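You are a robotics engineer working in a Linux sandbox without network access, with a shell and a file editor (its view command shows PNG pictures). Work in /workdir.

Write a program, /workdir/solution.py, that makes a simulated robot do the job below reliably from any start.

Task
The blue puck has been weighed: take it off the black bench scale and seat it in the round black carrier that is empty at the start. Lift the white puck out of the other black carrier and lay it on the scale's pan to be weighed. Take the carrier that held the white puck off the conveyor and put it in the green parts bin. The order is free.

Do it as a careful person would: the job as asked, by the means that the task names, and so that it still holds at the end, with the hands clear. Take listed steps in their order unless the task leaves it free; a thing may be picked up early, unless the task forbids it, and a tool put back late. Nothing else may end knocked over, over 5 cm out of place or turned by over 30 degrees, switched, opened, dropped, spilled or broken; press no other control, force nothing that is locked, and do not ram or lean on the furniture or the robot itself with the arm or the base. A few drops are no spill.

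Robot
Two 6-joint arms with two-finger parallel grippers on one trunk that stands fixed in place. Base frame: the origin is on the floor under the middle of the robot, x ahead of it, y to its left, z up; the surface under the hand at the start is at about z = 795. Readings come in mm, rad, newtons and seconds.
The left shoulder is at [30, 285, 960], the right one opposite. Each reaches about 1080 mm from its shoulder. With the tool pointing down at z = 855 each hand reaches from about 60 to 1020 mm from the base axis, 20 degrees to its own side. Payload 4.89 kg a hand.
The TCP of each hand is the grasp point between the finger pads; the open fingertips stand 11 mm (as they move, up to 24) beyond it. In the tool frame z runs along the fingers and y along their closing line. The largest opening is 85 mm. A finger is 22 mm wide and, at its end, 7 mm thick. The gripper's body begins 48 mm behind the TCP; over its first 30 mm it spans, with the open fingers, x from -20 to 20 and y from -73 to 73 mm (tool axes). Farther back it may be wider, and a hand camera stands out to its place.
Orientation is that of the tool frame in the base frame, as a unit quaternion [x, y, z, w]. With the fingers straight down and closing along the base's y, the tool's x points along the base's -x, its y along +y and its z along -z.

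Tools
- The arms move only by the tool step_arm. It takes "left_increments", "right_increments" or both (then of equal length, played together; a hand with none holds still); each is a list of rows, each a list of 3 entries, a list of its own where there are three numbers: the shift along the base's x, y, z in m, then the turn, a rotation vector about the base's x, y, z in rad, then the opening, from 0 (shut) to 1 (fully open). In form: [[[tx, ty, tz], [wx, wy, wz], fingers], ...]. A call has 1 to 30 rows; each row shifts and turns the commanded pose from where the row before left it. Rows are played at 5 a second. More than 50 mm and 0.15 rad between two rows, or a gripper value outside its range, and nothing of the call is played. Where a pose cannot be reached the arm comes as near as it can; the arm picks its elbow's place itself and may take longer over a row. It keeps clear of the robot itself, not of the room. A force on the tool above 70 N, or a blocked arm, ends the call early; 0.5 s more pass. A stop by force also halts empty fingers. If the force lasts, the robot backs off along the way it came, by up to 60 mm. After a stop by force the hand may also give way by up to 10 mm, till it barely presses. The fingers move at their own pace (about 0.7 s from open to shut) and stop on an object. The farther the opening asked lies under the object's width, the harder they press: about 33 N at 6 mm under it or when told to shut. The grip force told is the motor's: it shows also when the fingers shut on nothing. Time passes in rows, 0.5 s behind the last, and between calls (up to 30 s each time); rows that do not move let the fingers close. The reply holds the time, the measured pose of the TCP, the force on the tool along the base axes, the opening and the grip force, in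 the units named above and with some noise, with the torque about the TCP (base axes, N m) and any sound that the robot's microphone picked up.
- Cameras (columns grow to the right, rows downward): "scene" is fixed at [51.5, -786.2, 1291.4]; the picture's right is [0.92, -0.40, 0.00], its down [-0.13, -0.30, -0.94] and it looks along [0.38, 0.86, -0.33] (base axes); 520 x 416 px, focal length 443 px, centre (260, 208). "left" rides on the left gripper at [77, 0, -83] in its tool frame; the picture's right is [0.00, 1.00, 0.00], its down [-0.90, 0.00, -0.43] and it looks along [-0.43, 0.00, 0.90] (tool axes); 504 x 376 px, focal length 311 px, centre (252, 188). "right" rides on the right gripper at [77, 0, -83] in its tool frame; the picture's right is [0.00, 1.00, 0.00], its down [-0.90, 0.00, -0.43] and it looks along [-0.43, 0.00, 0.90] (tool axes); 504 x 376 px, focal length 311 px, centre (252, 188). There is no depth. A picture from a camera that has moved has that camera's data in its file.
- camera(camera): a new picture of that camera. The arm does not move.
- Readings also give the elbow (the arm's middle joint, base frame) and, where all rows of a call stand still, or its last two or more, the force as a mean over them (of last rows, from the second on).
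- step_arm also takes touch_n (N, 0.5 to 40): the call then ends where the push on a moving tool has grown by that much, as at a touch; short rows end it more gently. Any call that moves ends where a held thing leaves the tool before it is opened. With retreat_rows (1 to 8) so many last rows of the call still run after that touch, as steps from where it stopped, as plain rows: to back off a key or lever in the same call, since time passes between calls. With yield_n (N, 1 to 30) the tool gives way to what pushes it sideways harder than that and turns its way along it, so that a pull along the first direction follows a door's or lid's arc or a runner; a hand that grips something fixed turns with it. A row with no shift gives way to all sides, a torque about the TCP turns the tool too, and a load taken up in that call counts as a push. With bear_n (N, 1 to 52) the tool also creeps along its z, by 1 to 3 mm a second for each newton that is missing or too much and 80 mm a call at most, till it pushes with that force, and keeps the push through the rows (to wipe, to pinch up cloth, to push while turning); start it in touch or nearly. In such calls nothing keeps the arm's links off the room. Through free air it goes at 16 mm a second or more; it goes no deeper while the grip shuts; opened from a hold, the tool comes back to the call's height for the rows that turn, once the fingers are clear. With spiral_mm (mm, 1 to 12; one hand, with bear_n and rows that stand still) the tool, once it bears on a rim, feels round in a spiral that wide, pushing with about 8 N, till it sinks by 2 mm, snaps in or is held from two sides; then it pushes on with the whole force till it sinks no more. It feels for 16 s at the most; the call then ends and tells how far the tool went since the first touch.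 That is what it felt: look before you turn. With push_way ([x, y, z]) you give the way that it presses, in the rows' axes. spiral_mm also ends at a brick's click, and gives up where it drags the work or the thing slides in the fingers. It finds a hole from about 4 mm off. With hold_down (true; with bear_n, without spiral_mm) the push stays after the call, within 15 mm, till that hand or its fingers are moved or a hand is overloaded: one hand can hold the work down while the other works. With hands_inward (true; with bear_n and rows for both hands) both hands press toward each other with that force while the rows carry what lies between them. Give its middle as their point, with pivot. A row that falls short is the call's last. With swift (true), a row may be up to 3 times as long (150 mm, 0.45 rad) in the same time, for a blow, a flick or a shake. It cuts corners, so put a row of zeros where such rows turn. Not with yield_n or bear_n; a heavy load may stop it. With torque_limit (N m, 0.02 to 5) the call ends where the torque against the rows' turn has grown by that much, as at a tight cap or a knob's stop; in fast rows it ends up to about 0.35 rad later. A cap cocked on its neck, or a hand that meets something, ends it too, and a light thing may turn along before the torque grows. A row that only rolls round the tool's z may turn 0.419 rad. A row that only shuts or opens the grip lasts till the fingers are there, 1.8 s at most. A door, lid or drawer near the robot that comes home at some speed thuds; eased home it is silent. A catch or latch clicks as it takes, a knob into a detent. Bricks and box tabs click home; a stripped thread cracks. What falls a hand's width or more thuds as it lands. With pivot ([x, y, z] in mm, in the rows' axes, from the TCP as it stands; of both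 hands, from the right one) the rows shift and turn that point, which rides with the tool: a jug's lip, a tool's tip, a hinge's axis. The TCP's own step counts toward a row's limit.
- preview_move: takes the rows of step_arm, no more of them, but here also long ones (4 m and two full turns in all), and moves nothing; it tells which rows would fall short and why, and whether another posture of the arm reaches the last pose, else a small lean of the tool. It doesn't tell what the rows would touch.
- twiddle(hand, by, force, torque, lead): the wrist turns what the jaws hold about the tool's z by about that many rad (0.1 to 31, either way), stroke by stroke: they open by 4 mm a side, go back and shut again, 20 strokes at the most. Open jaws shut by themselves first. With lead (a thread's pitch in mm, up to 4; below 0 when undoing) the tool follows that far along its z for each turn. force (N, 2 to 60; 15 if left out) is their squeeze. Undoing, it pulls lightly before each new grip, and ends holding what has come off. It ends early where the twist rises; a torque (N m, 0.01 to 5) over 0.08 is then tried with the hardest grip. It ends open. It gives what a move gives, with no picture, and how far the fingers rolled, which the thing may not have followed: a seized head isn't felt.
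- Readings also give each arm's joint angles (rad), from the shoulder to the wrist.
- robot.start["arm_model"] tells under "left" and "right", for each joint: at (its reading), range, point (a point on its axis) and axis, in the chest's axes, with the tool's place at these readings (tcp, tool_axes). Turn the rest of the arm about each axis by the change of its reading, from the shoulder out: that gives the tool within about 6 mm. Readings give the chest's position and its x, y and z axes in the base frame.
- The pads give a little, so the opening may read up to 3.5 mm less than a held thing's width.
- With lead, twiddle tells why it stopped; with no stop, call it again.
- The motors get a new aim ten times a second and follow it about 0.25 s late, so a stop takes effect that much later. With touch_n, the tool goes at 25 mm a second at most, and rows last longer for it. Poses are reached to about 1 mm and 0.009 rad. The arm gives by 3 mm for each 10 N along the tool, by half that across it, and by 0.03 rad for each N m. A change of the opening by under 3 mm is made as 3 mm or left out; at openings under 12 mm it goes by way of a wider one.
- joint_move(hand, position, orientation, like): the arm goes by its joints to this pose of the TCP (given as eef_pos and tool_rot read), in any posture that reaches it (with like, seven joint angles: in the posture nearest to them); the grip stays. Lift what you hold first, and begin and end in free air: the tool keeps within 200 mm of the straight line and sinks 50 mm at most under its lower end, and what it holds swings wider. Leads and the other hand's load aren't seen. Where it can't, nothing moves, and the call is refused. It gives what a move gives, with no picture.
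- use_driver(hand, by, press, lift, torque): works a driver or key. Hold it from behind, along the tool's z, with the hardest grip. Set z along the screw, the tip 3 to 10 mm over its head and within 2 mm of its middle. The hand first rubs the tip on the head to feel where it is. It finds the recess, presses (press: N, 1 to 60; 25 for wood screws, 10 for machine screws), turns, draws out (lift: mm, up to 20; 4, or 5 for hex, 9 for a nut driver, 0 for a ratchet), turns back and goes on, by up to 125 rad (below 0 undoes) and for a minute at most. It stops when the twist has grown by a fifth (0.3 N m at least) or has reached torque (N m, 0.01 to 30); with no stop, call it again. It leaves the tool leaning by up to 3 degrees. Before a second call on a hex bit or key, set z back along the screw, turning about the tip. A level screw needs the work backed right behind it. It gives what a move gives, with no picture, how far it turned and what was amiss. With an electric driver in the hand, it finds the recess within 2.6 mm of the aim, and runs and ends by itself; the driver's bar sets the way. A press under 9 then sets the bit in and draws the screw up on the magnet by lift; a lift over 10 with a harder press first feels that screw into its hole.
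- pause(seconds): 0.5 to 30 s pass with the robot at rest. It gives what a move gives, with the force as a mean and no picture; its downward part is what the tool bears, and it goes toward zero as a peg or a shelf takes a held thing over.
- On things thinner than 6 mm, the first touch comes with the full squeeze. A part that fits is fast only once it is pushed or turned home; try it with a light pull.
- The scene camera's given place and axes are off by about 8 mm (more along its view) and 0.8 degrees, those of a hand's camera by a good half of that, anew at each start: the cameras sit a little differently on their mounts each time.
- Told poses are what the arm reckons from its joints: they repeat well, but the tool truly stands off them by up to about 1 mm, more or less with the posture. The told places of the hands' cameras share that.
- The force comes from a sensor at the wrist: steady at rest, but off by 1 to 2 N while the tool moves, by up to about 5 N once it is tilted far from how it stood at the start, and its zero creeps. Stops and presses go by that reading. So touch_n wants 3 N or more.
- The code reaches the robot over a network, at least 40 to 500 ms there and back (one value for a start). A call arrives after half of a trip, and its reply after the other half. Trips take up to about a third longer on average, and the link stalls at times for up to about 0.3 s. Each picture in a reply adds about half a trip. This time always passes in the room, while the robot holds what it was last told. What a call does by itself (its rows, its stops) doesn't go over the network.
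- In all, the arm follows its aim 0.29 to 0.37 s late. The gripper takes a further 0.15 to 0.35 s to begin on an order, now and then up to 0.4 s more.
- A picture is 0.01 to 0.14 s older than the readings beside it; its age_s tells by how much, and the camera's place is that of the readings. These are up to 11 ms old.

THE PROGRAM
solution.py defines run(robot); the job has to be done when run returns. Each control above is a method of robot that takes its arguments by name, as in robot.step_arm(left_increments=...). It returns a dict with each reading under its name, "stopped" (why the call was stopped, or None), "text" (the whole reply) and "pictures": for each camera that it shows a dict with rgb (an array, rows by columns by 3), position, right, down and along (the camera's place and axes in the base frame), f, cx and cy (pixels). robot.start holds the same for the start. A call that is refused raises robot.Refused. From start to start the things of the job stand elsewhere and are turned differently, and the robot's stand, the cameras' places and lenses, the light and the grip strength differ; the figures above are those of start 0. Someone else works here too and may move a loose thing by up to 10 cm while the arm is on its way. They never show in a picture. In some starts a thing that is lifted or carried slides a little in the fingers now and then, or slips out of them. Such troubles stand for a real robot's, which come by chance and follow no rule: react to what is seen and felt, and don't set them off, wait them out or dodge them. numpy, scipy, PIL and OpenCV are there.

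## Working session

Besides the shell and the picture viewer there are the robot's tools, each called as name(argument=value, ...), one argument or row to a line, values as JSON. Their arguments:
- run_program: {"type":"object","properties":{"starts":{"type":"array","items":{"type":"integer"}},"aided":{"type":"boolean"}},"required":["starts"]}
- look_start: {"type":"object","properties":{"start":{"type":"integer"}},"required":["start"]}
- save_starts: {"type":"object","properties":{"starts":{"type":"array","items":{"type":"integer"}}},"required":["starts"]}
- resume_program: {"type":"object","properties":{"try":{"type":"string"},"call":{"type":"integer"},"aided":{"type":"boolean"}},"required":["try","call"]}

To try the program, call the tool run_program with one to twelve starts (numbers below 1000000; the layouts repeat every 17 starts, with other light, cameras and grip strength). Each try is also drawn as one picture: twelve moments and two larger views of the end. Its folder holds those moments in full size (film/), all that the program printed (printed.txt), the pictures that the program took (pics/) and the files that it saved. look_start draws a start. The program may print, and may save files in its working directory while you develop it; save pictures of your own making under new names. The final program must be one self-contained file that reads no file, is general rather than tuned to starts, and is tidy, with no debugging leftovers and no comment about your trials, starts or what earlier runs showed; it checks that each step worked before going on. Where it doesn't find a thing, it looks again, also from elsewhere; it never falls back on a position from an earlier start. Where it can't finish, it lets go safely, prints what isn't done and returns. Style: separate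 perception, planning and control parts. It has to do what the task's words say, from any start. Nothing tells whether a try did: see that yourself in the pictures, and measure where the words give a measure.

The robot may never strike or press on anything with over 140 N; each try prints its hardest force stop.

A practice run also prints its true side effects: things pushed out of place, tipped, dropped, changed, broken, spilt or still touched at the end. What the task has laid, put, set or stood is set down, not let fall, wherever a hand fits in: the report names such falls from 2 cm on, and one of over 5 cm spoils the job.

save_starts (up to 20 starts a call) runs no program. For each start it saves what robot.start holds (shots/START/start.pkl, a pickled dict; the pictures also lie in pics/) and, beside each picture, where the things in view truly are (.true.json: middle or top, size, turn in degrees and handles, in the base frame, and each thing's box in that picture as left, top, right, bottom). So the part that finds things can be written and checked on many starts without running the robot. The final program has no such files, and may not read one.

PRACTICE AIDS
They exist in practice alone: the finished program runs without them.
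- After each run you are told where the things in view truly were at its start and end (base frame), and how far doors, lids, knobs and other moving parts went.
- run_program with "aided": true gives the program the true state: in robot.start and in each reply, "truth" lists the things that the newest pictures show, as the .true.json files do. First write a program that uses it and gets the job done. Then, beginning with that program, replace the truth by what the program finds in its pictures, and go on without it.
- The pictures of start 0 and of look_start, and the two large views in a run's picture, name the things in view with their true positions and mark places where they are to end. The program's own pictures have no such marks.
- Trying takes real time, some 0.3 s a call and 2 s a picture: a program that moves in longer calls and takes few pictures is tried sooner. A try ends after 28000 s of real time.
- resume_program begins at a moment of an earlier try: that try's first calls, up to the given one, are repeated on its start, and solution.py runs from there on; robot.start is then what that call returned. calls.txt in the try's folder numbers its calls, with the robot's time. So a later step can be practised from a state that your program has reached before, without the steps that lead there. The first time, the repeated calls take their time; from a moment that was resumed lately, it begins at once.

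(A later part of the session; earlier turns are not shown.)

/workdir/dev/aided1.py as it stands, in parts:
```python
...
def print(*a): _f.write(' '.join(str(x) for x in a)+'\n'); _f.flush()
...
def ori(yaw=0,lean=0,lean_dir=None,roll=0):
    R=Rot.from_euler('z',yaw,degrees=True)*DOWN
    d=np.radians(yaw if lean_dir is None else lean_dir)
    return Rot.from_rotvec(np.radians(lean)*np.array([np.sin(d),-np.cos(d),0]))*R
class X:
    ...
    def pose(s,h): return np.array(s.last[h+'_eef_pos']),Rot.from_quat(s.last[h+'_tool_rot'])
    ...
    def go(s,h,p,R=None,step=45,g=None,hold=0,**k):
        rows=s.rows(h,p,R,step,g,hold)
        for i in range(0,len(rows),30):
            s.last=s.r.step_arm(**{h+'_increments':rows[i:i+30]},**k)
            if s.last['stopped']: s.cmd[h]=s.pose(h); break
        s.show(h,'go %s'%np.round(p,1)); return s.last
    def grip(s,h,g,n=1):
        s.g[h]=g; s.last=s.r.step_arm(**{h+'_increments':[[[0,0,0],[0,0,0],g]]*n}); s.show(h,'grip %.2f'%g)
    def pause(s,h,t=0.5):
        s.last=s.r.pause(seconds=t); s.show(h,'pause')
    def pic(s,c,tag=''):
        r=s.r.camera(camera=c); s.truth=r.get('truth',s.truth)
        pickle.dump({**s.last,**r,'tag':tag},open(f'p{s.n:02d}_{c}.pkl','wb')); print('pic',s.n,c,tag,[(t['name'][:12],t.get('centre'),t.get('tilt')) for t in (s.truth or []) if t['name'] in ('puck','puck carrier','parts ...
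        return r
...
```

run_program(
  starts=[3,4,5,6,7,8,9,10],
  aided=true,
)

```text
start 3: the program ran to its end; ended at 84 s after 68 calls; force stops 0; side effects: none; picture: runs/005_start3/film.png
truly, at the start (base frame, mm): puck middle [538.0, -85.0, 822.0], turned -90.0 degrees; carrier top [483.0, -320.0, 803.0], turned -7.0 degrees; puck middle [846.0, 164.0, 963.0], turned -90.0 degrees; bench scale pan top [538.0, -85.0, 813.0], turned -90.0 degrees; puck carrier middle [846.0, 164.0, 952.0], turned -90.0 degrees; good bin top [488.0, 154.0, 799.0], turned -163.0 degrees; parts bin middle [488.0, 154.0, 857.0], turned -163.0 degrees; bench scale tare button middle [434.0, -140.0, 814.0], slid to -0.0 (shut 0.0, open 2.0); start button middle [739.0, -305.0, 874.0], slid to -0.0 (shut 0.0, open 4.0); bench scale middle [520.0, -85.0, 804.0], turned -90.0 degrees; puck carrier middle [483.0, -320.0, 801.0], turned -7.0 degrees; stop button middle [739.0, -367.0, 874.0], slid to -0.0 (shut 0.0, open 4.0)
truly, at the end (base frame, mm): puck middle [483.0, -320.0, 812.0], turned -90.0 degrees; carrier top [483.0, -320.0, 803.0], turned -7.0 degrees; puck middle [539.0, -85.0, 822.0], turned -90.0 degrees; bench scale pan top [538.0, -85.0, 813.0], turned -90.0 degrees; puck carrier middle [838.0, 163.0, 952.0], turned -91.0 degrees; good bin top [488.0, 154.0, 799.0], turned -163.0 degrees; parts bin middle [488.0, 154.0, 857.0], turned -163.0 degrees; puck carrier middle [483.0, -320.0, 801.0], turned -7.0 degrees; bench scale middle [520.0, -85.0, 804.0], turned -90.0 degrees; bench scale tare button middle [434.0, -140.0, 814.0], slid to -0.0 (shut 0.0, open 2.0); reset button middle [739.0, -429.0, 874.0], slid to -0.0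 (shut 0.0, open 4.0); jog button middle [739.0, -491.0, 874.0], slid to -0.0 (shut 0.0, open 4.0); stop button middle [739.0, -367.0, 874.0], slid to -0.0 (shut 0.0, open 4.0)
truly, parts that move: bench scale tare button slides from 0 (shut) to 2 (open) mm: -0 at the start, -0 to -0 on the way, -0 at the end; start button slides from 0 (shut) to 4 (open) mm: -0 at the start, -0 to -0 on the way, -0 at the end; stop button slides from 0 (shut) to 4 (open) mm: -0 at the start, -0 to -0 on the way, -0 at the end; reset button slides from 0 (shut) to 4 (open) mm: -0 at the start, -0 to -0 on the way, -0 at the end; jog button slides from 0 (shut) to 4 (open) mm: -0 at the start, -0 to -0 on the way, -0 at the end; direction switch turns from -30 (shut) to 30 (open) degrees: -30 at the start, -30 to -30 on the way, -30 at the end; read button slides from 0 (shut) to 4 (open) mm: -0 at the start, -0 to -0 on the way, -0 at the end; camera hold switch turns from -30 (shut) to 30 (open) degrees: -30 at the start, -30 to -30 on the way, -30 at the end

start 4: the program ran to its end; ended at 94 s after 68 calls; force stops 0; side effects: none; picture: runs/005_start4/film.png
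truly, at the start (base frame, mm): puck middle [538.0, -35.0, 822.0], turned -90.0 degrees; carrier top [428.0, -229.0, 803.0], turned 11.0 degrees; puck middle [846.0, 214.0, 963.0], turned -90.0 degrees; bench scale pan top [538.0, -35.0, 813.0], turned -90.0 degrees; puck carrier middle [846.0, 214.0, 952.0], turned -90.0 degrees; good bin top [465.0, 367.0, 799.0], turned 145.0 degrees; parts bin middle [465.0, 367.0, 857.0], turned 145.0 degrees; bench scale tare button middle [434.0, -90.0, 814.0], slid to -0.0 (shut 0.0, open 2.0)
truly, at the end (base frame, mm): puck middle [428.0, -230.0, 812.0], turned -90.0 degrees; carrier top [428.0, -229.0, 803.0], turned 11.0 degrees; puck middle [539.0, -35.0, 822.0], turned -90.0 degrees; bench scale pan top [538.0, -35.0, 813.0], turned -90.0 degrees; puck carrier middle [457.0, 357.0, 805.0], turned 143.0 degrees; good bin top [465.0, 367.0, 799.0], turned 145.0 degrees; parts bin middle [465.0, 367.0, 857.0], turned 145.0 degrees; puck carrier middle [428.0, -229.0, 801.0], turned 11.0 degrees; jog button middle [739.0, -441.0, 874.0], slid to -0.0 (shut 0.0, open 4.0); reset button middle [739.0, -379.0, 874.0], slid to -0.0 (shut 0.0, open 4.0); read button middle [739.0, -503.0, 874.0], slid to -0.0 (shut 0.0, open 4.0)
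truly, parts that move: bench scale tare button slides from 0 (shut) to 2 (open) mm: -0 at the start, -0 to -0 on the way, -0 at the end; start button slides from 0 (shut) to 4 (open) mm: -0 at the start, -0 to -0 on the way, -0 at the end; stop button slides from 0 (shut) to 4 (open) mm: -0 at the start, -0 to -0 on the way, -0 at the end; reset button slides from 0 (shut) to 4 (open) mm: -0 at the start, -0 to -0 on the way, -0 at the end; jog button slides from 0 (shut) to 4 (open) mm: -0 at the start, -0 to -0 on the way, -0 at the end; direction switch turns from -30 (shut) to 30 (open) degrees: -30 at the start, -30 to -30 on the way, -30 at the end; read button slides from 0 (shut) to 4 (open) mm: -0 at the start, -0 to -0 on the way, -0 at the end; camera hold switch turns from -30 (shut) to 30 (open) degrees: -30 at the start, -30 to -30 on the way, -30 at the end

start 5: the program ran to its end; ended at 83 s after 69 calls; force stops 0; side effects: none; picture: runs/005_start5/film.png
truly, at the start (base frame, mm): puck middle [588.0, -85.0, 822.0], turned -90.0 degrees; carrier top [688.0, -290.0, 803.0], turned 123.0 degrees; puck middle [896.0, 164.0, 963.0], turned -90.0 degrees; bench scale pan top [588.0, -85.0, 813.0], turned -90.0 degrees; puck carrier middle [896.0, 164.0, 952.0], turned -90.0 degrees; good bin top [485.0, 375.0, 799.0], turned -174.0 degrees; parts bin middle [485.0, 375.0, 857.0], turned -174.0 degrees; bench scale tare button middle [484.0, -140.0, 814.0], slid to -0.0 (shut 0.0, open 2.0); bench scale middle [570.0, -85.0, 804.0], turned -90.0 degrees
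truly, at the end (base frame, mm): puck middle [689.0, -290.0, 812.0], turned -93.0 degrees; carrier top [688.0, -290.0, 803.0], turned 124.0 degrees; puck middle [589.0, -84.0, 822.0], turned -90.0 degrees; bench scale pan top [588.0, -85.0, 813.0], turned -90.0 degrees; puck carrier middle [486.0, 362.0, 805.0], turned -175.0 degrees; good bin top [485.0, 375.0, 799.0], turned -174.0 degrees; parts bin middle [485.0, 375.0, 857.0], turned -174.0 degrees; bench scale tare button middle [484.0, -140.0, 814.0], slid to -0.0 (shut 0.0, open 2.0)
truly, parts that move: bench scale tare button slides from 0 (shut) to 2 (open) mm: -0 at the start, -0 to -0 on the way, -0 at the end; start button slides from 0 (shut) to 4 (open) mm: -0 at the start, -0 to -0 on the way, -0 at the end; stop button slides from 0 (shut) to 4 (open) mm: -0 at the start, -0 to -0 on the way, -0 at the end; reset button slides from 0 (shut) to 4 (open) mm: -0 at the start, -0 to -0 on the way, -0 at the end; direction switch turns from -30 (shut) to 30 (open) degrees: -30 at the start, -30 to -30 on the way, -30 at the end; camera hold switch turns from -30 (shut) to 30 (open) degrees: -30 at the start, -30 to -30 on the way, -30 at the end; jog button slides from 0 (shut) to 4 (open) mm: -0 at the start, -0 to -0 on the way, -0 at the end; read button slides from 0 (shut) to 4 (open) mm: -0 at the start, -0 to -0 on the way, -0 at the end

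start 6: the program ran to its end; ended at 79 s after 68 calls; force stops 0; side effects: none; picture: runs/005_start6/film.png
truly, at the start (base frame, mm): puck middle [588.0, -85.0, 822.0], turned -90.0 degrees; carrier top [606.0, -272.0, 803.0], turned -81.0 degrees; puck middle [896.0, 164.0, 963.0], turned -90.0 degrees; bench scale pan top [588.0, -85.0, 813.0], turned -90.0 degrees; puck carrier middle [896.0, 164.0, 952.0], turned -90.0 degrees; good bin top [487.0, 167.0, 799.0], turned 57.0 degrees; bench scale tare button middle [484.0, -140.0, 814.0], slid to -0.0 (shut 0.0, open 2.0); parts bin middle [487.0, 167.0, 857.0], turned 57.0 degrees; bench scale middle [570.0, -85.0, 804.0], turned -90.0 degrees
truly, at the end (base frame, mm): puck middle [607.0, -273.0, 812.0], turned -85.0 degrees; carrier top [606.0, -272.0, 803.0], turned -80.0 degrees; puck middle [588.0, -86.0, 822.0], turned -93.0 degrees; bench scale pan top [588.0, -85.0, 813.0], turned -90.0 degrees; puck carrier middle [692.0, 166.0, 801.0], turned -89.0 degrees; good bin top [487.0, 167.0, 799.0], turned 57.0 degrees; parts bin middle [487.0, 167.0, 857.0], turned 57.0 degrees; bench scale middle [570.0, -85.0, 804.0], turned -90.0 degrees; bench scale tare button middle [484.0, -140.0, 814.0], slid to -0.0 (shut 0.0, open 2.0); puck carrier middle [606.0, -272.0, 801.0], turned -80.0 degrees
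truly, parts that move: bench scale tare button slides from 0 (shut) to 2 (open) mm: -0 at the start, -0 to -0 on the way, -0 at the end; start button slides from 0 (shut) to 4 (open) mm: -0 at the start, -0 to -0 on the way, -0 at the end; stop button slides from 0 (shut) to 4 (open) mm: -0 at the start, -0 to -0 on the way, -0 at the end; reset button slides from 0 (shut) to 4 (open) mm: -0 at the start, -0 to -0 on the way, -0 at the end; direction switch turns from -30 (shut) to 30 (open) degrees: -30 at the start, -30 to -30 on the way, -30 at the end; camera hold switch turns from -30 (shut) to 30 (open) degrees: -30 at the start, -30 to -30 on the way, -30 at the end; zero button slides from 0 (shut) to 4 (open) mm: -0 at the start, -0 to -0 on the way, -0 at the end

start 7: the program ran to its end; ended at 77 s after 68 calls; force stops 0; side effects: none; picture: runs/005_start7/film.png
truly, at the start (base frame, mm): puck middle [538.0, -35.0, 822.0], turned -90.0 degrees; carrier top [484.0, -203.0, 803.0], turned 0.0 degrees; puck middle [846.0, 214.0, 963.0], turned -90.0 degrees; bench scale pan top [538.0, -35.0, 813.0], turned -90.0 degrees; puck carrier middle [846.0, 214.0, 952.0], turned -90.0 degrees; good bin top [395.0, 380.0, 799.0], turned -2.0 degrees; bench scale tare button middle [434.0, -90.0, 814.0], slid to -0.0 (shut 0.0, open 2.0); parts bin middle [395.0, 380.0, 857.0], turned -2.0 degrees; start button middle [739.0, -255.0, 874.0], slid to -0.0 (shut 0.0, open 4.0); bench scale middle [520.0, -35.0, 804.0], turned -90.0 degrees; puck carrier middle [484.0, -203.0, 801.0], turned 0.0 degrees; reset button middle [739.0, -379.0, 874.0], slid to -0.0 (shut 0.0, open 4.0); direction switch middle [840.0, -270.0, 881.0],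 turned to -30.0 degrees (shut -30.0, open 30.0)
truly, at the end (base frame, mm): puck middle [485.0, -204.0, 812.0], turned -90.0 degrees; carrier top [484.0, -203.0, 803.0], turned 0.0 degrees; puck middle [845.0, 214.0, 963.0], turned -89.0 degrees; bench scale pan top [538.0, -35.0, 813.0], turned -90.0 degrees; puck carrier middle [846.0, 214.0, 952.0], turned -90.0 degrees; good bin top [395.0, 380.0, 799.0], turned -2.0 degrees; parts bin middle [395.0, 380.0, 857.0], turned -2.0 degrees; puck carrier middle [484.0, -203.0, 801.0], turned 0.0 degrees; jog button middle [739.0, -441.0, 874.0], slid to -0.0 (shut 0.0, open 4.0); reset button middle [739.0, -379.0, 874.0], slid to -0.0 (shut 0.0, open 4.0); read button middle [739.0, -503.0, 874.0], slid to -0.0 (shut 0.0, open 4.0)
truly, parts that move: bench scale tare button slides from 0 (shut) to 2 (open) mm: -0 at the start, -0 to -0 on the way, -0 at the end; start button slides from 0 (shut) to 4 (open) mm: -0 at the start, -0 to -0 on the way, -0 at the end; reset button slides from 0 (shut) to 4 (open) mm: -0 at the start, -0 to -0 on the way, -0 at the end; direction switch turns from -30 (shut) to 30 (open) degrees: -30 at the start, -30 to -30 on the way, -30 at the end; stop button slides from 0 (shut) to 4 (open) mm: -0 at the start, -0 to -0 on the way, -0 at the end; jog button slides from 0 (shut) to 4 (open) mm: -0 at the start, -0 to -0 on the way, -0 at the end; camera hold switch turns from -30 (shut) to 30 (open) degrees: -30 at the start, -30 to -30 on the way, -30 at the end; speed dial turns from -60 (shut) to 60 (open) degrees: 0 at the start, 0 to 0 on the way, 0 at the end

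start 8: the program ran to its end; ended at 80 s after 69 calls; force stops 0; side effects: none; picture: runs/005_start8/film.png
truly, at the start (base frame, mm): puck middle [538.0, -85.0, 822.0], turned -90.0 degrees; carrier top [576.0, -272.0, 803.0], turned -52.0 degrees; puck middle [846.0, 164.0, 963.0], turned -90.0 degrees; bench scale pan top [538.0, -85.0, 813.0], turned -90.0 degrees; puck carrier middle [846.0, 164.0, 952.0], turned -90.0 degrees; good bin top [470.0, 171.0, 799.0], turned 16.0 degrees; start button middle [739.0, -305.0, 874.0], slid to -0.0 (shut 0.0, open 4.0); stop button middle [739.0, -367.0, 874.0], slid to -0.0 (shut 0.0, open 4.0); reset button middle [739.0, -429.0, 874.0], slid to -0.0 (shut 0.0, open 4.0); puck carrier middle [576.0, -272.0, 801.0], turned -52.0 degrees; jog button middle [739.0, -491.0, 874.0], slid to -0.0 (shut 0.0, open 4.0); parts bin middle [470.0, 171.0, 857.0], turned 16.0 degrees; bench scale tare button middle [434.0, -140.0, 814.0], slid to -0.0 (shut 0.0, open 2.0); direction switch middle [840.0, -320.0, 881.0], turned to -30.0 degrees (shut -30.0, open 30.0); read button middle [739.0, -553.0, 874.0], slid to -0.0 (shut 0.0, open 4.0); camera hold switch middle [840.0, -415.0, 881.0], turned to -30.0 degrees (shut -30.0, open 30.0)
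truly, at the end (base frame, mm): puck middle [576.0, -272.0, 812.0], turned -92.0 degrees; carrier top [576.0, -272.0, 803.0], turned -52.0 degrees; puck middle [539.0, -85.0, 822.0], turned -95.0 degrees; bench scale pan top [538.0, -85.0, 813.0], turned -90.0 degrees; puck carrier middle [474.0, 158.0, 805.0], turned -164.0 degrees; good bin top [470.0, 171.0, 799.0], turned 16.0 degrees; parts bin middle [470.0, 171.0, 857.0], turned 16.0 degrees; bench scale middle [520.0, -85.0, 804.0], turned -90.0 degrees; puck carrier middle [576.0, -272.0, 801.0], turned -52.0 degrees; bench scale tare button middle [434.0, -140.0, 814.0], slid to -0.0 (shut 0.0, open 2.0); reset button middle [739.0, -429.0, 874.0], slid to -0.0 (shut 0.0, open 4.0); jog button middle [739.0, -491.0, 874.0], slid to -0.0 (shut 0.0, open 4.0); stop button middle [739.0, -367.0, 874.0], slid to -0.0 (shut 0.0, open 4.0)
truly, parts that move: start button slides from 0 (shut) to 4 (open) mm: -0 at the start, -0 to -0 on the way, -0 at the end; stop button slides from 0 (shut) to 4 (open) mm: -0 at the start, -0 to -0 on the way, -0 at the end; reset button slides from 0 (shut) to 4 (open) mm: -0 at the start, -0 to -0 on the way, -0 at the end; jog button slides from 0 (shut) to 4 (open) mm: -0 at the start, -0 to -0 on the way, -0 at the end; bench scale tare button slides from 0 (shut) to 2 (open) mm: -0 at the start, -0 to -0 on the way, -0 at the end; direction switch turns from -30 (shut) to 30 (open) degrees: -30 at the start, -30 to -30 on the way, -30 at the end; read button slides from 0 (shut) to 4 (open) mm: -0 at the start, -0 to -0 on the way, -0 at the end; camera hold switch turns from -30 (shut) to 30 (open) degrees: -30 at the start, -30 to -30 on the way, -30 at the end

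start 9: the program ran to its end; ended at 77 s after 68 calls; force stops 0; side effects: puck was dropped, not set down; picture: runs/005_start9/film.png
truly, at the start (base frame, mm): puck middle [538.0, -135.0, 822.0], turned -90.0 degrees; carrier top [523.0, -397.0, 803.0], turned 95.0 degrees; puck middle [846.0, 114.0, 963.0], turned -90.0 degrees; bench scale pan top [538.0, -135.0, 813.0], turned -90.0 degrees; puck carrier middle [846.0, 114.0, 952.0], turned -90.0 degrees; parts bin middle [384.0, 289.0, 857.0], turned -122.0 degrees; bench scale tare button middle [434.0, -190.0, 814.0], slid to -0.0 (shut 0.0, open 2.0)
truly, at the end (base frame, mm): puck middle [523.0, -397.0, 812.0], turned -90.0 degrees; carrier top [523.0, -397.0, 803.0], turned 95.0 degrees; puck middle [596.0, -173.0, 822.0], turned -86.0 degrees; bench scale pan top [538.0, -135.0, 813.0], turned -90.0 degrees; puck carrier middle [396.0, 280.0, 805.0], turned -125.0 degrees; good bin top [384.0, 289.0, 799.0], turned -122.0 degrees; parts bin middle [384.0, 289.0, 857.0], turned -122.0 degrees; puck carrier middle [523.0, -397.0, 801.0], turned 95.0 degrees; bench scale tare button middle [434.0, -190.0, 814.0], slid to -0.0 (shut 0.0, open 2.0); stop button middle [739.0, -417.0, 874.0], slid to -0.0 (shut 0.0, open 4.0); reset button middle [739.0, -479.0, 874.0], slid to -0.0 (shut 0.0, open 4.0); start button middle [739.0, -355.0, 874.0], slid to -0.0 (shut 0.0, open 4.0); jog button middle [739.0, -541.0, 874.0], slid to -0.0 (shut 0.0, open 4.0)
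truly, parts that move: bench scale tare button slides from 0 (shut) to 2 (open) mm: -0 at the start, -0 to -0 on the way, -0 at the end; stop button slides from 0 (shut) to 4 (open) mm: -0 at the start, -0 to -0 on the way, -0 at the end; start button slides from 0 (shut) to 4 (open) mm: -0 at the start, -0 to -0 on the way, -0 at the end; reset button slides from 0 (shut) to 4 (open) mm: -0 at the start, -0 to -0 on the way, -0 at the end; jog button slides from 0 (shut) to 4 (open) mm: -0 at the start, -0 to -0 on the way, -0 at the end; read button slides from 0 (shut) to 4 (open) mm: -0 at the start, -0 to -0 on the way, -0 at the end; direction switch turns from -30 (shut) to 30 (open) degrees: -30 at the start, -30 to -30 on the way, -30 at the end; camera hold switch turns from -30 (shut) to 30 (open) degrees: -30 at the start, -30 to -30 on the way, -30 at the end

start 10: the program ran to its end; ended at 77 s after 68 calls; force stops 0; side effects: none; picture: runs/005_start10/film.png
truly, at the start (base frame, mm): puck middle [538.0, -135.0, 822.0], turned -90.0 degrees; carrier top [458.0, -299.0, 803.0], turned -67.0 degrees; puck middle [846.0, 114.0, 963.0], turned -90.0 degrees; bench scale pan top [538.0, -135.0, 813.0], turned -90.0 degrees; puck carrier middle [846.0, 114.0, 952.0], turned -90.0 degrees; bench scale tare button middle [434.0, -190.0, 814.0], slid to -0.0 (shut 0.0, open 2.0); puck carrier middle [458.0, -299.0, 801.0], turned -67.0 degrees; bench scale middle [520.0, -135.0, 804.0], turned -90.0 degrees; start button middle [739.0, -355.0, 874.0], slid to -0.0 (shut 0.0, open 4.0); parts bin middle [356.0, 312.0, 857.0], turned -134.0 degrees; stop button middle [739.0, -417.0, 874.0], slid to -0.0 (shut 0.0, open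 4.0)
truly, at the end (base frame, mm): puck middle [458.0, -299.0, 812.0], turned -90.0 degrees; carrier top [458.0, -299.0, 803.0], turned -66.0 degrees; puck middle [538.0, -135.0, 822.0], turned -93.0 degrees; bench scale pan top [538.0, -135.0, 813.0], turned -90.0 degrees; puck carrier middle [366.0, 302.0, 805.0], turned -135.0 degrees; good bin top [356.0, 312.0, 799.0], turned -134.0 degrees; parts bin middle [356.0, 312.0, 857.0], turned -134.0 degrees; puck carrier middle [458.0, -299.0, 801.0], turned -66.0 degrees; bench scale tare button middle [434.0, -190.0, 814.0], slid to -0.0 (shut 0.0, open 2.0); stop button middle [739.0, -417.0, 874.0], slid to -0.0 (shut 0.0, open 4.0); reset button middle [739.0, -479.0, 874.0], slid to -0.0 (shut 0.0, open 4.0); start button middle [739.0, -355.0, 874.0], slid to -0.0 (shut 0.0, open 4.0); jog button middle [739.0, -541.0, 874.0], slid to -0.0 (shut 0.0, open 4.0)
truly, parts that move: bench scale tare button slides from 0 (shut) to 2 (open) mm: -0 at the start, -0 to -0 on the way, -0 at the end; start button slides from 0 (shut) to 4 (open) mm: -0 at the start, -0 to -0 on the way, -0 at the end; stop button slides from 0 (shut) to 4 (open) mm: -0 at the start, -0 to -0 on the way, -0 at the end; direction switch turns from -30 (shut) to 30 (open) degrees: -30 at the start, -30 to -30 on the way, -30 at the end; camera hold switch turns from -30 (shut) to 30 (open) degrees: -30 at the start, -30 to -30 on the way, -30 at the end; read button slides from 0 (shut) to 4 (open) mm: -0 at the start, -0 to -0 on the way, -0 at the end; zero button slides from 0 (shut) to 4 (open) mm: -0 at the start, -0 to -0 on the way, -0 at the end; reset button slides from 0 (shut) to 4 (open) mm: -0 at the start, -0 to -0 on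 the way, -0 at the end
```

```bash
cd /workdir; for s in 3 4 5 6 7 8 9 10; do echo "== $s"; python3 - <<E
import re
last=None
for l in open('runs/005_start$s/log.txt'):
    if l.startswith('INHAND'):
        m=re.match(r'INHAND (\w)\w+ ([\d.]+) (.*?) \[(.*?)\] (\d+) at \[(.*?)\] ([\d.]+) ([\d.]+)',l)
        v=[float(a) for a in m[4].split()]
        key=(m[1],m[3])
        if last is None or last[0]!=key or max(abs(a-b) for a,b in zip(v,last[1]))>=2 or abs(int(m[5])-last[2])>=2:
            print('  ',m[1],m[2],m[3],v,'tilt',m[5],'at',' '.join(m[6].split()),m[7],m[8]); last=(key,v,int(m[5]))
    elif 'left the tool' in l: print('   LOST',l[:90].strip()); lost=1
E
done; grep -E "^pic (19|2[0-4])" runs/005_start6/log.txt runs/005_start3/log.txt | sed -E "s/.*(pic [0-9]+).*'puck carrier', (\[[678][0-9][0-9].0, 1[^)]*)\).*/\1 \2/" | cut -c1-80
```

```text
== 3
   r 14.3 puck [0.0, 1.0, 10.0] tilt 0 at 538. -85. 832. 76.0 35.8
   r 19.4 puck carrier [-0.0, 0.0, 39.0] tilt 0 at 483. -320. 840. 76.0 35.5
   r 20.7 puck [-0.0, 0.0, 10.0] tilt 0 at 483. -320. 840. 76.0 35.2
   r 20.7 puck carrier [-0.0, 0.0, 39.0] tilt 0 at 483. -320. 840. 76.0 35.2
   r 22.6 puck [-0.0, 0.0, 9.0] tilt 0 at 483. -320. 822. 76.0 35.7
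   r 22.6 puck carrier [-0.0, 0.0, 21.0] tilt 0 at 483. -320. 822. 76.0 35.7
   l 38.2 puck [2.0, -0.0, 12.0] tilt 0 at 845. 163. 976. 76.0 35.9
   l 38.2 puck carrier [4.0, 1.0, 23.0] tilt 0 at 845. 163. 976. 76.0 35.9
   l 39.9 puck [2.0, 0.0, 13.0] tilt 0 at 845. 164. 1013. 76.0 35.9
   l 39.9 puck carrier [12.0, 1.0, 60.0] tilt 0 at 845. 164. 1013. 76.0 35.9
   l 42.5 puck [1.0, 0.0, 13.0] tilt 0 at 598. -85. 1013. 76.0 35.7
   l 66.0 puck carrier [0.0, -44.0, 26.0] tilt 0 at 801. 163. 978. 11.2 35.4
   l 67.6 puck carrier [0.0, -38.0, 55.0] tilt 0 at 801. 163. 1007. 0.0 28.6
   LOST go [ 801.   163.3 1006.9] left t 67.6 [800.6, 163.2, 1007.3] [0.708, -0.706, -0.001, 0.001
== 4
   r 14.7 puck [-0.0, -0.0, 10.0] tilt 0 at 538. -36. 832. 75.9 33.5
   r 20.3 puck carrier [-0.0, 1.0, 38.0] tilt 0 at 428. -230. 839. 75.9 33.3
   r 21.7 puck [0.0, -0.0, 10.0] tilt 0 at 428. -230. 840. 75.9 33.8
   r 21.7 puck carrier [-0.0, 1.0, 39.0] tilt 0 at 428. -230. 840. 75.9 33.8
   r 23.8 puck [0.0, -0.0, 10.0] tilt 0 at 428. -230. 822. 75.9 33.7
   r 23.8 puck carrier [0.0, 1.0, 22.0] tilt 0 at 428. -230. 822. 75.9 33.7
   l 42.2 puck [2.0, -0.0, 12.0] tilt 0 at 845. 213. 975. 75.9 34.0
   l 42.2 puck carrier [4.0, 1.0, 23.0] tilt 0 at 845. 213. 975. 75.9 34.0
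   l 43.9 puck [2.0, 0.0, 12.0] tilt 0 at 846. 214. 1013. 75.9 33.5
   l 43.9 puck carrier [13.0, 0.0, 59.0] tilt 0 at 846. 214. 1013. 75.9 33.5
   l 46.8 puck [1.0, 0.0, 12.0] tilt 0 at 598. -35. 1012. 75.9 33.5
   l 71.9 puck carrier [0.0, -44.0, 26.0] tilt 0 at 801. 213. 978. 11.3 34.4
   l 82.6 puck carrier [1.0, -44.0, 27.0] tilt 9 at 486. 394. 1004. 11.3 34.1
== 5
   r 14.9 puck [0.0, 0.0, 10.0] tilt 0 at 553. -46. 832. 76.0 39.6
   r 20.1 puck carrier [1.0, -0.0, 39.0] tilt 0 at 689. -290. 840. 76.0 39.9
   r 21.2 puck [1.0, -0.0, 9.0] tilt 0 at 688. -290. 840. 76.0 39.4
   r 21.2 puck carrier [1.0, -0.0, 39.0] tilt 0 at 688. -290. 840. 76.0 39.4
   r 23.1 puck [-0.0, 0.0, 9.0] tilt 0 at 689. -290. 823. 76.0 40.0
   r 23.1 puck carrier [1.0, 0.0, 22.0] tilt 0 at 689. -290. 823. 76.0 40.0
   l 39.2 puck [2.0, 1.0, 12.0] tilt 0 at 895. 163. 976. 76.0 40.5
   l 39.2 puck carrier [4.0, 1.0, 23.0] tilt 0 at 895. 163. 976. 76.0 40.5
   l 40.8 puck [2.0, 0.0, 12.0] tilt 0 at 896. 164. 1013. 76.0 40.3
   l 40.8 puck carrier [13.0, 0.0, 60.0] tilt 0 at 896. 164. 1013. 76.0 40.3
   l 43.3 puck [2.0, 0.0, 13.0] tilt 0 at 613. -46. 1013. 76.0 40.8
   l 65.6 puck carrier [-0.0, -44.0, 26.0] tilt 0 at 852. 164. 978. 11.3 41.2
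   l 73.2 puck carrier [-0.0, -43.0, 27.0] tilt 9 at 483. 409. 1005. 11.3 41.3
== 6
   r 13.2 puck [-0.0, 0.0, 10.0] tilt 0 at 588. -85. 832. 76.0 26.9
   r 16.6 puck [0.0, -0.0, 13.0] tilt 0 at 606. -273. 900. 76.0 26.6
   r 18.0 puck carrier [0.0, 0.0, 39.0] tilt 0 at 606. -272. 840. 76.0 26.6
   r 19.2 puck [0.0, -1.0, 12.0] tilt 0 at 606. -272. 840. 76.0 26.9
   r 19.2 puck carrier [0.0, 0.0, 39.0] tilt 0 at 606. -272. 840. 76.0 26.9
   r 21.0 puck [-1.0, -0.0, 15.0] tilt 0 at 606. -273. 827. 75.7 26.8
   r 21.0 puck carrier [0.0, 1.0, 26.0] tilt 0 at 606. -273. 827. 75.7 26.8
   l 36.9 puck [2.0, -0.0, 12.0] tilt 0 at 895. 163. 976. 76.0 27.2
   l 36.9 puck carrier [4.0, 1.0, 23.0] tilt 0 at 895. 163. 976. 76.0 27.2
   l 38.5 puck [2.0, -0.0, 14.0] tilt 0 at 895. 163. 1013. 75.7 25.8
   l 38.5 puck carrier [12.0, 1.0, 60.0] tilt 0 at 895. 163. 1013. 75.7 25.8
   l 41.1 puck [3.0, 0.0, 14.0] tilt 0 at 648. -86. 1013. 75.7 25.8
   l 63.0 puck carrier [-0.0, -44.0, 27.0] tilt 0 at 851. 165. 978. 11.3 26.4
   LOST go [ 487.  167. 1010.] left t 66.6 [576.7, 166.5, 1009.2] [0.708, -0.706, 0.004, -0.004] F
== 7
   r 12.2 puck [0.0, -0.0, 10.0] tilt 0 at 538. -36. 832. 76.1 35.2
   r 16.5 puck carrier [-0.0, 1.0, 38.0] tilt 0 at 484. -204. 839. 76.1 36.1
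   r 17.5 puck [-0.0, -0.0, 9.0] tilt 0 at 484. -204. 839. 76.1 35.9
   r 17.5 puck carrier [-0.0, 1.0, 38.0] tilt 0 at 484. -204. 839. 76.1 35.9
   r 19.4 puck [-0.0, -1.0, 9.0] tilt 0 at 485. -203. 822. 76.1 35.9
   r 19.4 puck carrier [1.0, 0.0, 21.0] tilt 0 at 485. -203. 822. 76.1 35.9
   l 34.6 puck [3.0, 0.0, 13.0] tilt 0 at 846. 214. 976. 76.1 36.0
   l 34.6 puck carrier [5.0, 0.0, 24.0] tilt 0 at 846. 214. 976. 76.1 36.0
   LOST go [ 846.  214. 1013.] left t 36.4 [846.1, 213.9, 1013.3] [-0.001, 0.995, 0.0, 0.105] F [-
   l 59.8 puck [0.0, -44.0, 33.0] tilt 0 at 801. 214. 996. 0.0 28.8
   l 59.8 puck carrier [0.0, -45.0, 44.0] tilt 0 at 801. 214. 996. 0.0 28.8
== 8
   r 13.8 puck [-0.0, 0.0, 10.0] tilt 0 at 475. -105. 832. 76.0 24.6
   r 18.2 puck carrier [-0.0, 0.0, 39.0] tilt 0 at 576. -272. 840. 76.0 24.4
   r 19.3 puck [0.0, 0.0, 10.0] tilt 0 at 576. -272. 840. 76.0 24.5
   r 19.3 puck carrier [0.0, 0.0, 39.0] tilt 0 at 576. -272. 840. 76.0 24.5
   r 21.1 puck [-0.0, 0.0, 10.0] tilt 0 at 576. -272. 822. 76.0 24.6
   r 21.1 puck carrier [-0.0, 0.0, 22.0] tilt 0 at 576. -272. 822. 76.0 24.6
   l 37.7 puck [1.0, 0.0, 14.0] tilt 0 at 844. 164. 977. 76.0 24.8
   l 37.7 puck carrier [4.0, 0.0, 24.0] tilt 0 at 844. 164. 977. 76.0 24.8
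   l 40.0 puck [1.0, 0.0, 14.0] tilt 0 at 845. 164. 1013. 76.0 24.7
   l 40.0 puck carrier [12.0, 0.0, 59.0] tilt 0 at 845. 164. 1013. 76.0 24.7
   l 42.9 puck [2.0, 0.0, 16.0] tilt 1 at 535. -105. 1013. 76.0 24.7
   l 45.5 puck [4.0, -0.0, 21.0] tilt 1 at 538. -85. 860. 75.7 24.5
   l 46.5 puck [4.0, 0.0, 23.0] tilt 0 at 538. -85. 850. 75.7 24.5
   l 62.4 puck carrier [0.0, -44.0, 27.0] tilt 0 at 800. 164. 978. 11.2 24.5
   l 70.7 puck carrier [0.0, -44.0, 27.0] tilt 9 at 462. 204. 1004. 11.2 24.4
== 9
   r 12.3 puck [-0.0, 0.0, 10.0] tilt 0 at 538. -135. 832. 75.8 44.1
   r 16.8 puck carrier [-0.0, -0.0, 39.0] tilt 0 at 523. -397. 840. 75.8 43.9
   r 17.8 puck [-0.0, 0.0, 9.0] tilt 0 at 523. -397. 840. 75.8 43.7
   r 17.8 puck carrier [-0.0, 0.0, 39.0] tilt 0 at 523. -397. 840. 75.8 43.7
   r 19.7 puck [-1.0, 0.0, 9.0] tilt 0 at 523. -397. 822. 75.8 43.5
   r 19.7 puck carrier [0.0, 0.0, 21.0] tilt 0 at 523. -397. 822. 75.8 43.5
   l 33.9 puck [3.0, -0.0, 13.0] tilt 0 at 846. 114. 976. 75.8 43.6
   l 33.9 puck carrier [5.0, -0.0, 23.0] tilt 0 at 846. 114. 976. 75.8 43.6
   l 35.4 puck [3.0, -0.0, 14.0] tilt 0 at 846. 114. 1013. 75.8 43.5
   l 35.4 puck carrier [13.0, -0.0, 60.0] tilt 0 at 846. 114. 1013. 75.8 43.5
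   LOST go [ 598. -135. 1013.] left t 37.8 [597.7, -135.2, 1013.5] [-0.001, 0.995, 0.0, 0.105] F [
   l 61.4 puck carrier [0.0, -44.0, 26.0] tilt 0 at 832. 172. 978. 11.1 44.2
   l 67.5 puck carrier [1.0, -44.0, 26.0] tilt 10 at 357. 308. 1005. 11.1 43.8
== 10
   r 12.1 puck [0.0, -0.0, 10.0] tilt 0 at 538. -135. 832. 75.9 25.7
   r 16.5 puck carrier [-0.0, 0.0, 39.0] tilt 0 at 458. -299. 840. 75.9 25.5
   r 17.6 puck [0.0, 0.0, 9.0] tilt 0 at 458. -300. 840. 75.9 26.0
   r 17.6 puck carrier [0.0, 0.0, 39.0] tilt 0 at 458. -300. 840. 75.9 26.0
   r 19.6 puck [0.0, 0.0, 10.0] tilt 0 at 459. -299. 823. 75.9 25.4
   r 19.6 puck carrier [1.0, 0.0, 22.0] tilt 0 at 459. -299. 823. 75.9 25.4
   l 34.0 puck [2.0, -0.0, 13.0] tilt 0 at 846. 114. 976. 75.9 25.9
   l 34.0 puck carrier [4.0, 1.0, 24.0] tilt 0 at 846. 114. 976. 75.9 25.9
   l 35.5 puck [2.0, 0.0, 13.0] tilt 0 at 846. 114. 1013. 75.9 25.6
   l 35.5 puck carrier [13.0, 0.0, 60.0] tilt 0 at 846. 114. 1013. 75.9 25.6
   l 38.0 puck [2.0, -1.0, 13.0] tilt 0 at 598. -135. 1012. 75.9 25.4
   l 59.6 puck carrier [0.0, -44.0, 26.0] tilt 0 at 801. 113. 978. 11.2 25.7
   l 68.0 puck carrier [1.0, -44.0, 26.0] tilt 9 at 333. 336. 1005. 11.2 25.3
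pic 19 [895.0, 165.0, 981.0], 0
pic 20 [692.0, 166.0, 801.0], 0
pic 21 [692.0, 166.0, 801.0], 0
pic 22 [692.0, 166.0, 801.0], 0
pic 23 [692.0, 166.0, 801.0], 0
pic 24 [692.0, 166.0, 801.0], 0
pic 19 [838.0, 163.0, 952.0], 0
pic 20 [838.0, 163.0, 952.0], 0
pic 21 [838.0, 163.0, 952.0], 0
pic 22 [838.0, 163.0, 952.0], 0
pic 23 [838.0, 163.0, 952.0], 0
pic 24 [838.0, 163.0, 952.0], 0
```

```bash
cd /workdir
cat > dev/top.py <<'E'
import pickle,cv2,numpy as np
def top(f,z,W,k=1.6):
    r=pickle.load(open(f,'rb')); p=list(r['pictures'].values())[0]
    y,x=np.meshgrid(np.arange(-420,420,1/k*1.6),np.arange(-400,160,1/k*1.6))
    X=np.stack([x+W[0],y+W[1],0*x+z],-1)-p['position']
    u=p['cx']+p['f']*(X@p['right'])/(X@p['along']); v=p['cy']+p['f']*(X@p['down'])/(X@p['along'])
    im=cv2.remap(p['rgb'][:,:,::-1].copy(),(u-.5).astype('f4'),(v-.5).astype('f4'),cv2.INTER_CUBIC)
    for g in range(-400,420,100):
        cv2.line(im,(g+420,0),(g+420,2000),(0,0,255),1); cv2.putText(im,str(g),(g+422,12),0,0.4,(0,0,255))
        cv2.line(im,(0,g+400),(2000,g+400),(0,0,255),1); cv2.putText(im,str(g),(2,g+398),0,0.4,(0,0,255))
    c=p['position']; cv2.circle(im,(int(c[1]-W[1]+420),int(c[0]-W[0]+400)),5,(0,255,255),2); cv2.putText(im,f'z={z} cam z {c[2]:.0f}',(600,40),0,0.6,(0,255,255),2)
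    return im
W=(796,114)
f='runs/004_start0/p09_left.pkl'
g='runs/005_start4/p09_left.pkl'
cv2.imwrite('dev/z.png',np.vstack([np.hstack([top(f,945,W),top(f,795,W)]),np.hstack([top(g,945,(846,214)),top(g,795,(846,214))])]))
E
python3 dev/top.py
```

```text
(no output)
```

View /workdir/dev/z.png

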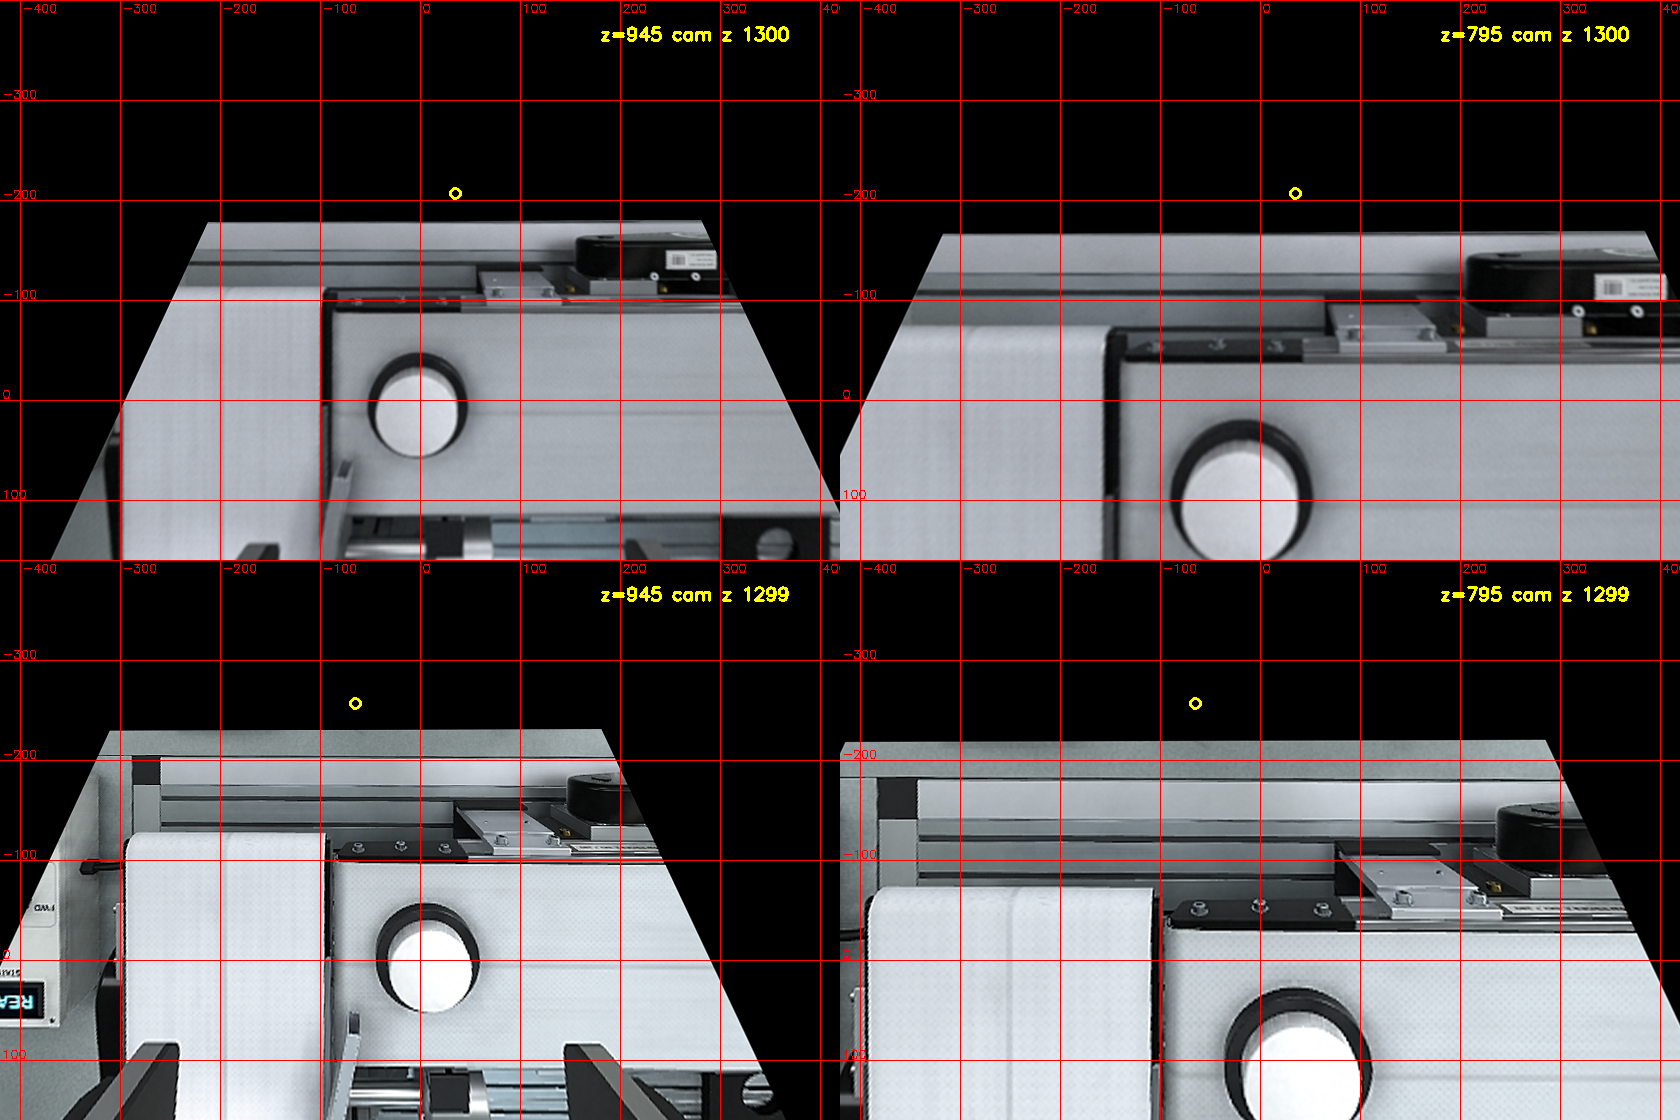

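```bash
cd /workdir
sed -n '46,56p' runs/005_start6/calls.txt; grep -n -E "pic 1[6-9]|grip" runs/005_start6/log.txt | cut -c1-60; sed -n '/^def get/,$d;p' dev/aided1.py > dev/base.py; cat dev/base.py > solution.py; cat >> solution.py <<'E'
import builtins
def K(x,tag):
    t=[t for t in x.last['truth'] if t['name']=='puck carrier' and t['centre'][1]>0]
    p,R=x.pose('left')
    builtins.print(tag,x.last['time'],p.round(),[(R.inv().apply(q['centre']-p).round(),q['tilt']) for q in t],x.last['left_opening'],x.last['left_gripper_force'],x.last['left_wrist_force'],(x.last['stopped'] or '')[:60])
def run(robot):
    robot.start=robot.pause(seconds=0.5); x=X(robot); x.g['left']=0.3
    C=np.array([896,164.]); R=ori(0)
    x.go('left',[850,164,1000],R,g=.6); x.go('left',[*C,985],R,g=.6); x.pic('left'); K(x,'over')
    x.go('left',[*C,962],R,step=3,touch_n=3); p,_=x.pose('left'); K(x,'touch')
    x.go('left',p+[0,0,-0.5],R); x.grip('left',.85); K(x,'spread'); x.pause('left'); K(x,'spread'); x.pic('left')
    x.go('left',p+[-15,0,25],R,step=8); K(x,'lift'); x.pic('left')
    for i in range(6):
        x.go('left',p+[-30,130*((i+1)%2),25],R); K(x,'carry')
E
```

```text
46 52.9 s camera
47 56.2 s step_arm
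48 56.4 s camera
49 57.4 s step_arm
50 57.6 s camera
51 58.6 s step_arm
52 60.5 s step_arm
53 61.5 s step_arm
54 63.0 s step_arm
55 64.3 s step_arm
56 64.5 s camera
13:grip 0.00 right t 13.2 [587.6, -85.2, 831.9] [0.0, 1.0, -
30:grip 1.00 right t 22.4 [606.0, -272.7, 826.9] [0.0, 1.0, 
43:grip 0.00 left t 36.9 [895.1, 163.0, 975.5] [-0.002, 0.99
60:grip 1.00 left t 48.6 [588.0, -86.0, 836.3] [-0.002, 0.99
64:pic 16 left bin [('puck', [607.0, -273.0, 812.0], 0), ('p
66:pic 17 left belt carrier [('puck', [607.0, -273.0, 812.0]
68:pic 18 left belt carrier [('puck', [607.0, -273.0, 812.0]
73:grip 0.00 left t 63.0 [851.0, 164.6, 978.5] [0.708, -0.70
76:pic 19 left held carrier [('puck', [607.0, -273.0, 812.0]
86:grip 0.28 left t 74.8 [459.7, 186.6, 833.3] [-0.475, 0.87
```

resume_program(
  try="005_start6",
  call=50,
  aided=true,
)

```text
start 6: the program ran to its end; ended at 84 s after 17 calls; force stops 0; side effects: carrier is still touched; picture: runs/006_start6/film.png
truly, at the start (base frame, mm): puck middle [588.0, -85.0, 822.0], turned -90.0 degrees; carrier top [606.0, -272.0, 803.0], turned -81.0 degrees; puck middle [896.0, 164.0, 963.0], turned -90.0 degrees; bench scale pan top [588.0, -85.0, 813.0], turned -90.0 degrees; puck carrier middle [896.0, 164.0, 952.0], turned -90.0 degrees; good bin top [487.0, 167.0, 799.0], turned 57.0 degrees; bench scale tare button middle [484.0, -140.0, 814.0], slid to -0.0 (shut 0.0, open 2.0); parts bin middle [487.0, 167.0, 857.0], turned 57.0 degrees; bench scale middle [570.0, -85.0, 804.0], turned -90.0 degrees
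truly, at the end (base frame, mm): puck middle [607.0, -273.0, 812.0], turned -85.0 degrees; carrier top [606.0, -272.0, 803.0], turned -80.0 degrees; puck middle [588.0, -86.0, 822.0], turned -93.0 degrees; bench scale pan top [588.0, -85.0, 813.0], turned -90.0 degrees; puck carrier middle [866.0, 164.0, 981.0], turned -90.0 degrees; parts bin middle [487.0, 167.0, 857.0], turned 57.0 degrees; puck carrier middle [606.0, -272.0, 801.0], turned -80.0 degrees; bench scale middle [570.0, -85.0, 804.0], turned -90.0 degrees; bench scale tare button middle [484.0, -140.0, 814.0], slid to -0.0 (shut 0.0, open 2.0)
truly, parts that move: bench scale tare button slides from 0 (shut) to 2 (open) mm: -0 at the start, -0 to -0 on the way, -0 at the end; start button slides from 0 (shut) to 4 (open) mm: -0 at the start, -0 to -0 on the way, -0 at the end; stop button slides from 0 (shut) to 4 (open) mm: -0 at the start, -0 to -0 on the way, -0 at the end; reset button slides from 0 (shut) to 4 (open) mm: -0 at the start, -0 to -0 on the way, -0 at the end; direction switch turns from -30 (shut) to 30 (open) degrees: -30 at the start, -30 to -30 on the way, -30 at the end; jog button slides from 0 (shut) to 4 (open) mm: -0 at the start, -0 to -0 on the way, -0 at the end; camera hold switch turns from -30 (shut) to 30 (open) degrees: -30 at the start, -30 to -30 on the way, -30 at the end; read button slides from 0 (shut) to 4 (open) mm: -0 at the start, -0 to -0 on the way, -0 at the end
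over 63.2 [896. 165. 985.] [(array([-0., -1., 33.]), 0)] 51.5 0.0 [-0.3, -0.4, -0.2] 
touch 65.2 [895. 165. 974.] [(array([-1., -1., 22.]), 0)] 51.5 0.0 [-1.2, -0.2, 1.4] stopped in row 6 (left hand): the force on the tool changed 
spread 67.6 [895. 165. 973.] [(array([-1., -0., 18.]), 1)] 73.7 0.0 [-1.0, -0.3, -0.1] 
spread 68.7 [895. 165. 973.] [(array([-1., -0., 18.]), 1)] 73.7 0.1 [-1.0, -0.6, -0.1] 
lift 70.5 [881. 165. 998.] [(array([ 0.,  0., 18.]), 1)] 73.7 0.0 [0.1, 0.5, -1.5] 
carry 73.1 [ 866.  294. 1000.] [(array([-0., -1., 18.]), 1)] 73.7 0.1 [-0.1, -0.6, -1.2] 
carry 75.4 [ 865.  165. 1000.] [(array([-0., -0., 18.]), 1)] 73.7 0.1 [0.0, -0.9, -0.8] 
carry 77.8 [865. 294. 999.] [(array([-1., -1., 18.]), 1)] 73.7 0.0 [-0.3, -0.1, -0.5] 
carry 80.1 [ 866.  166. 1000.] [(array([-0.,  0., 18.]), 1)] 73.7 0.0 [-0.2, -0.3, -0.8] 
carry 82.4 [866. 295. 999.] [(array([-0.,  0., 18.]), 1)] 73.7 0.1 [-0.2, -0.1, -1.1] 
carry 84.0 [865. 164. 999.] [(array([-1., -0., 18.]), 1)] 73.7 0.0 [-0.2, -0.1, -0.8]
```

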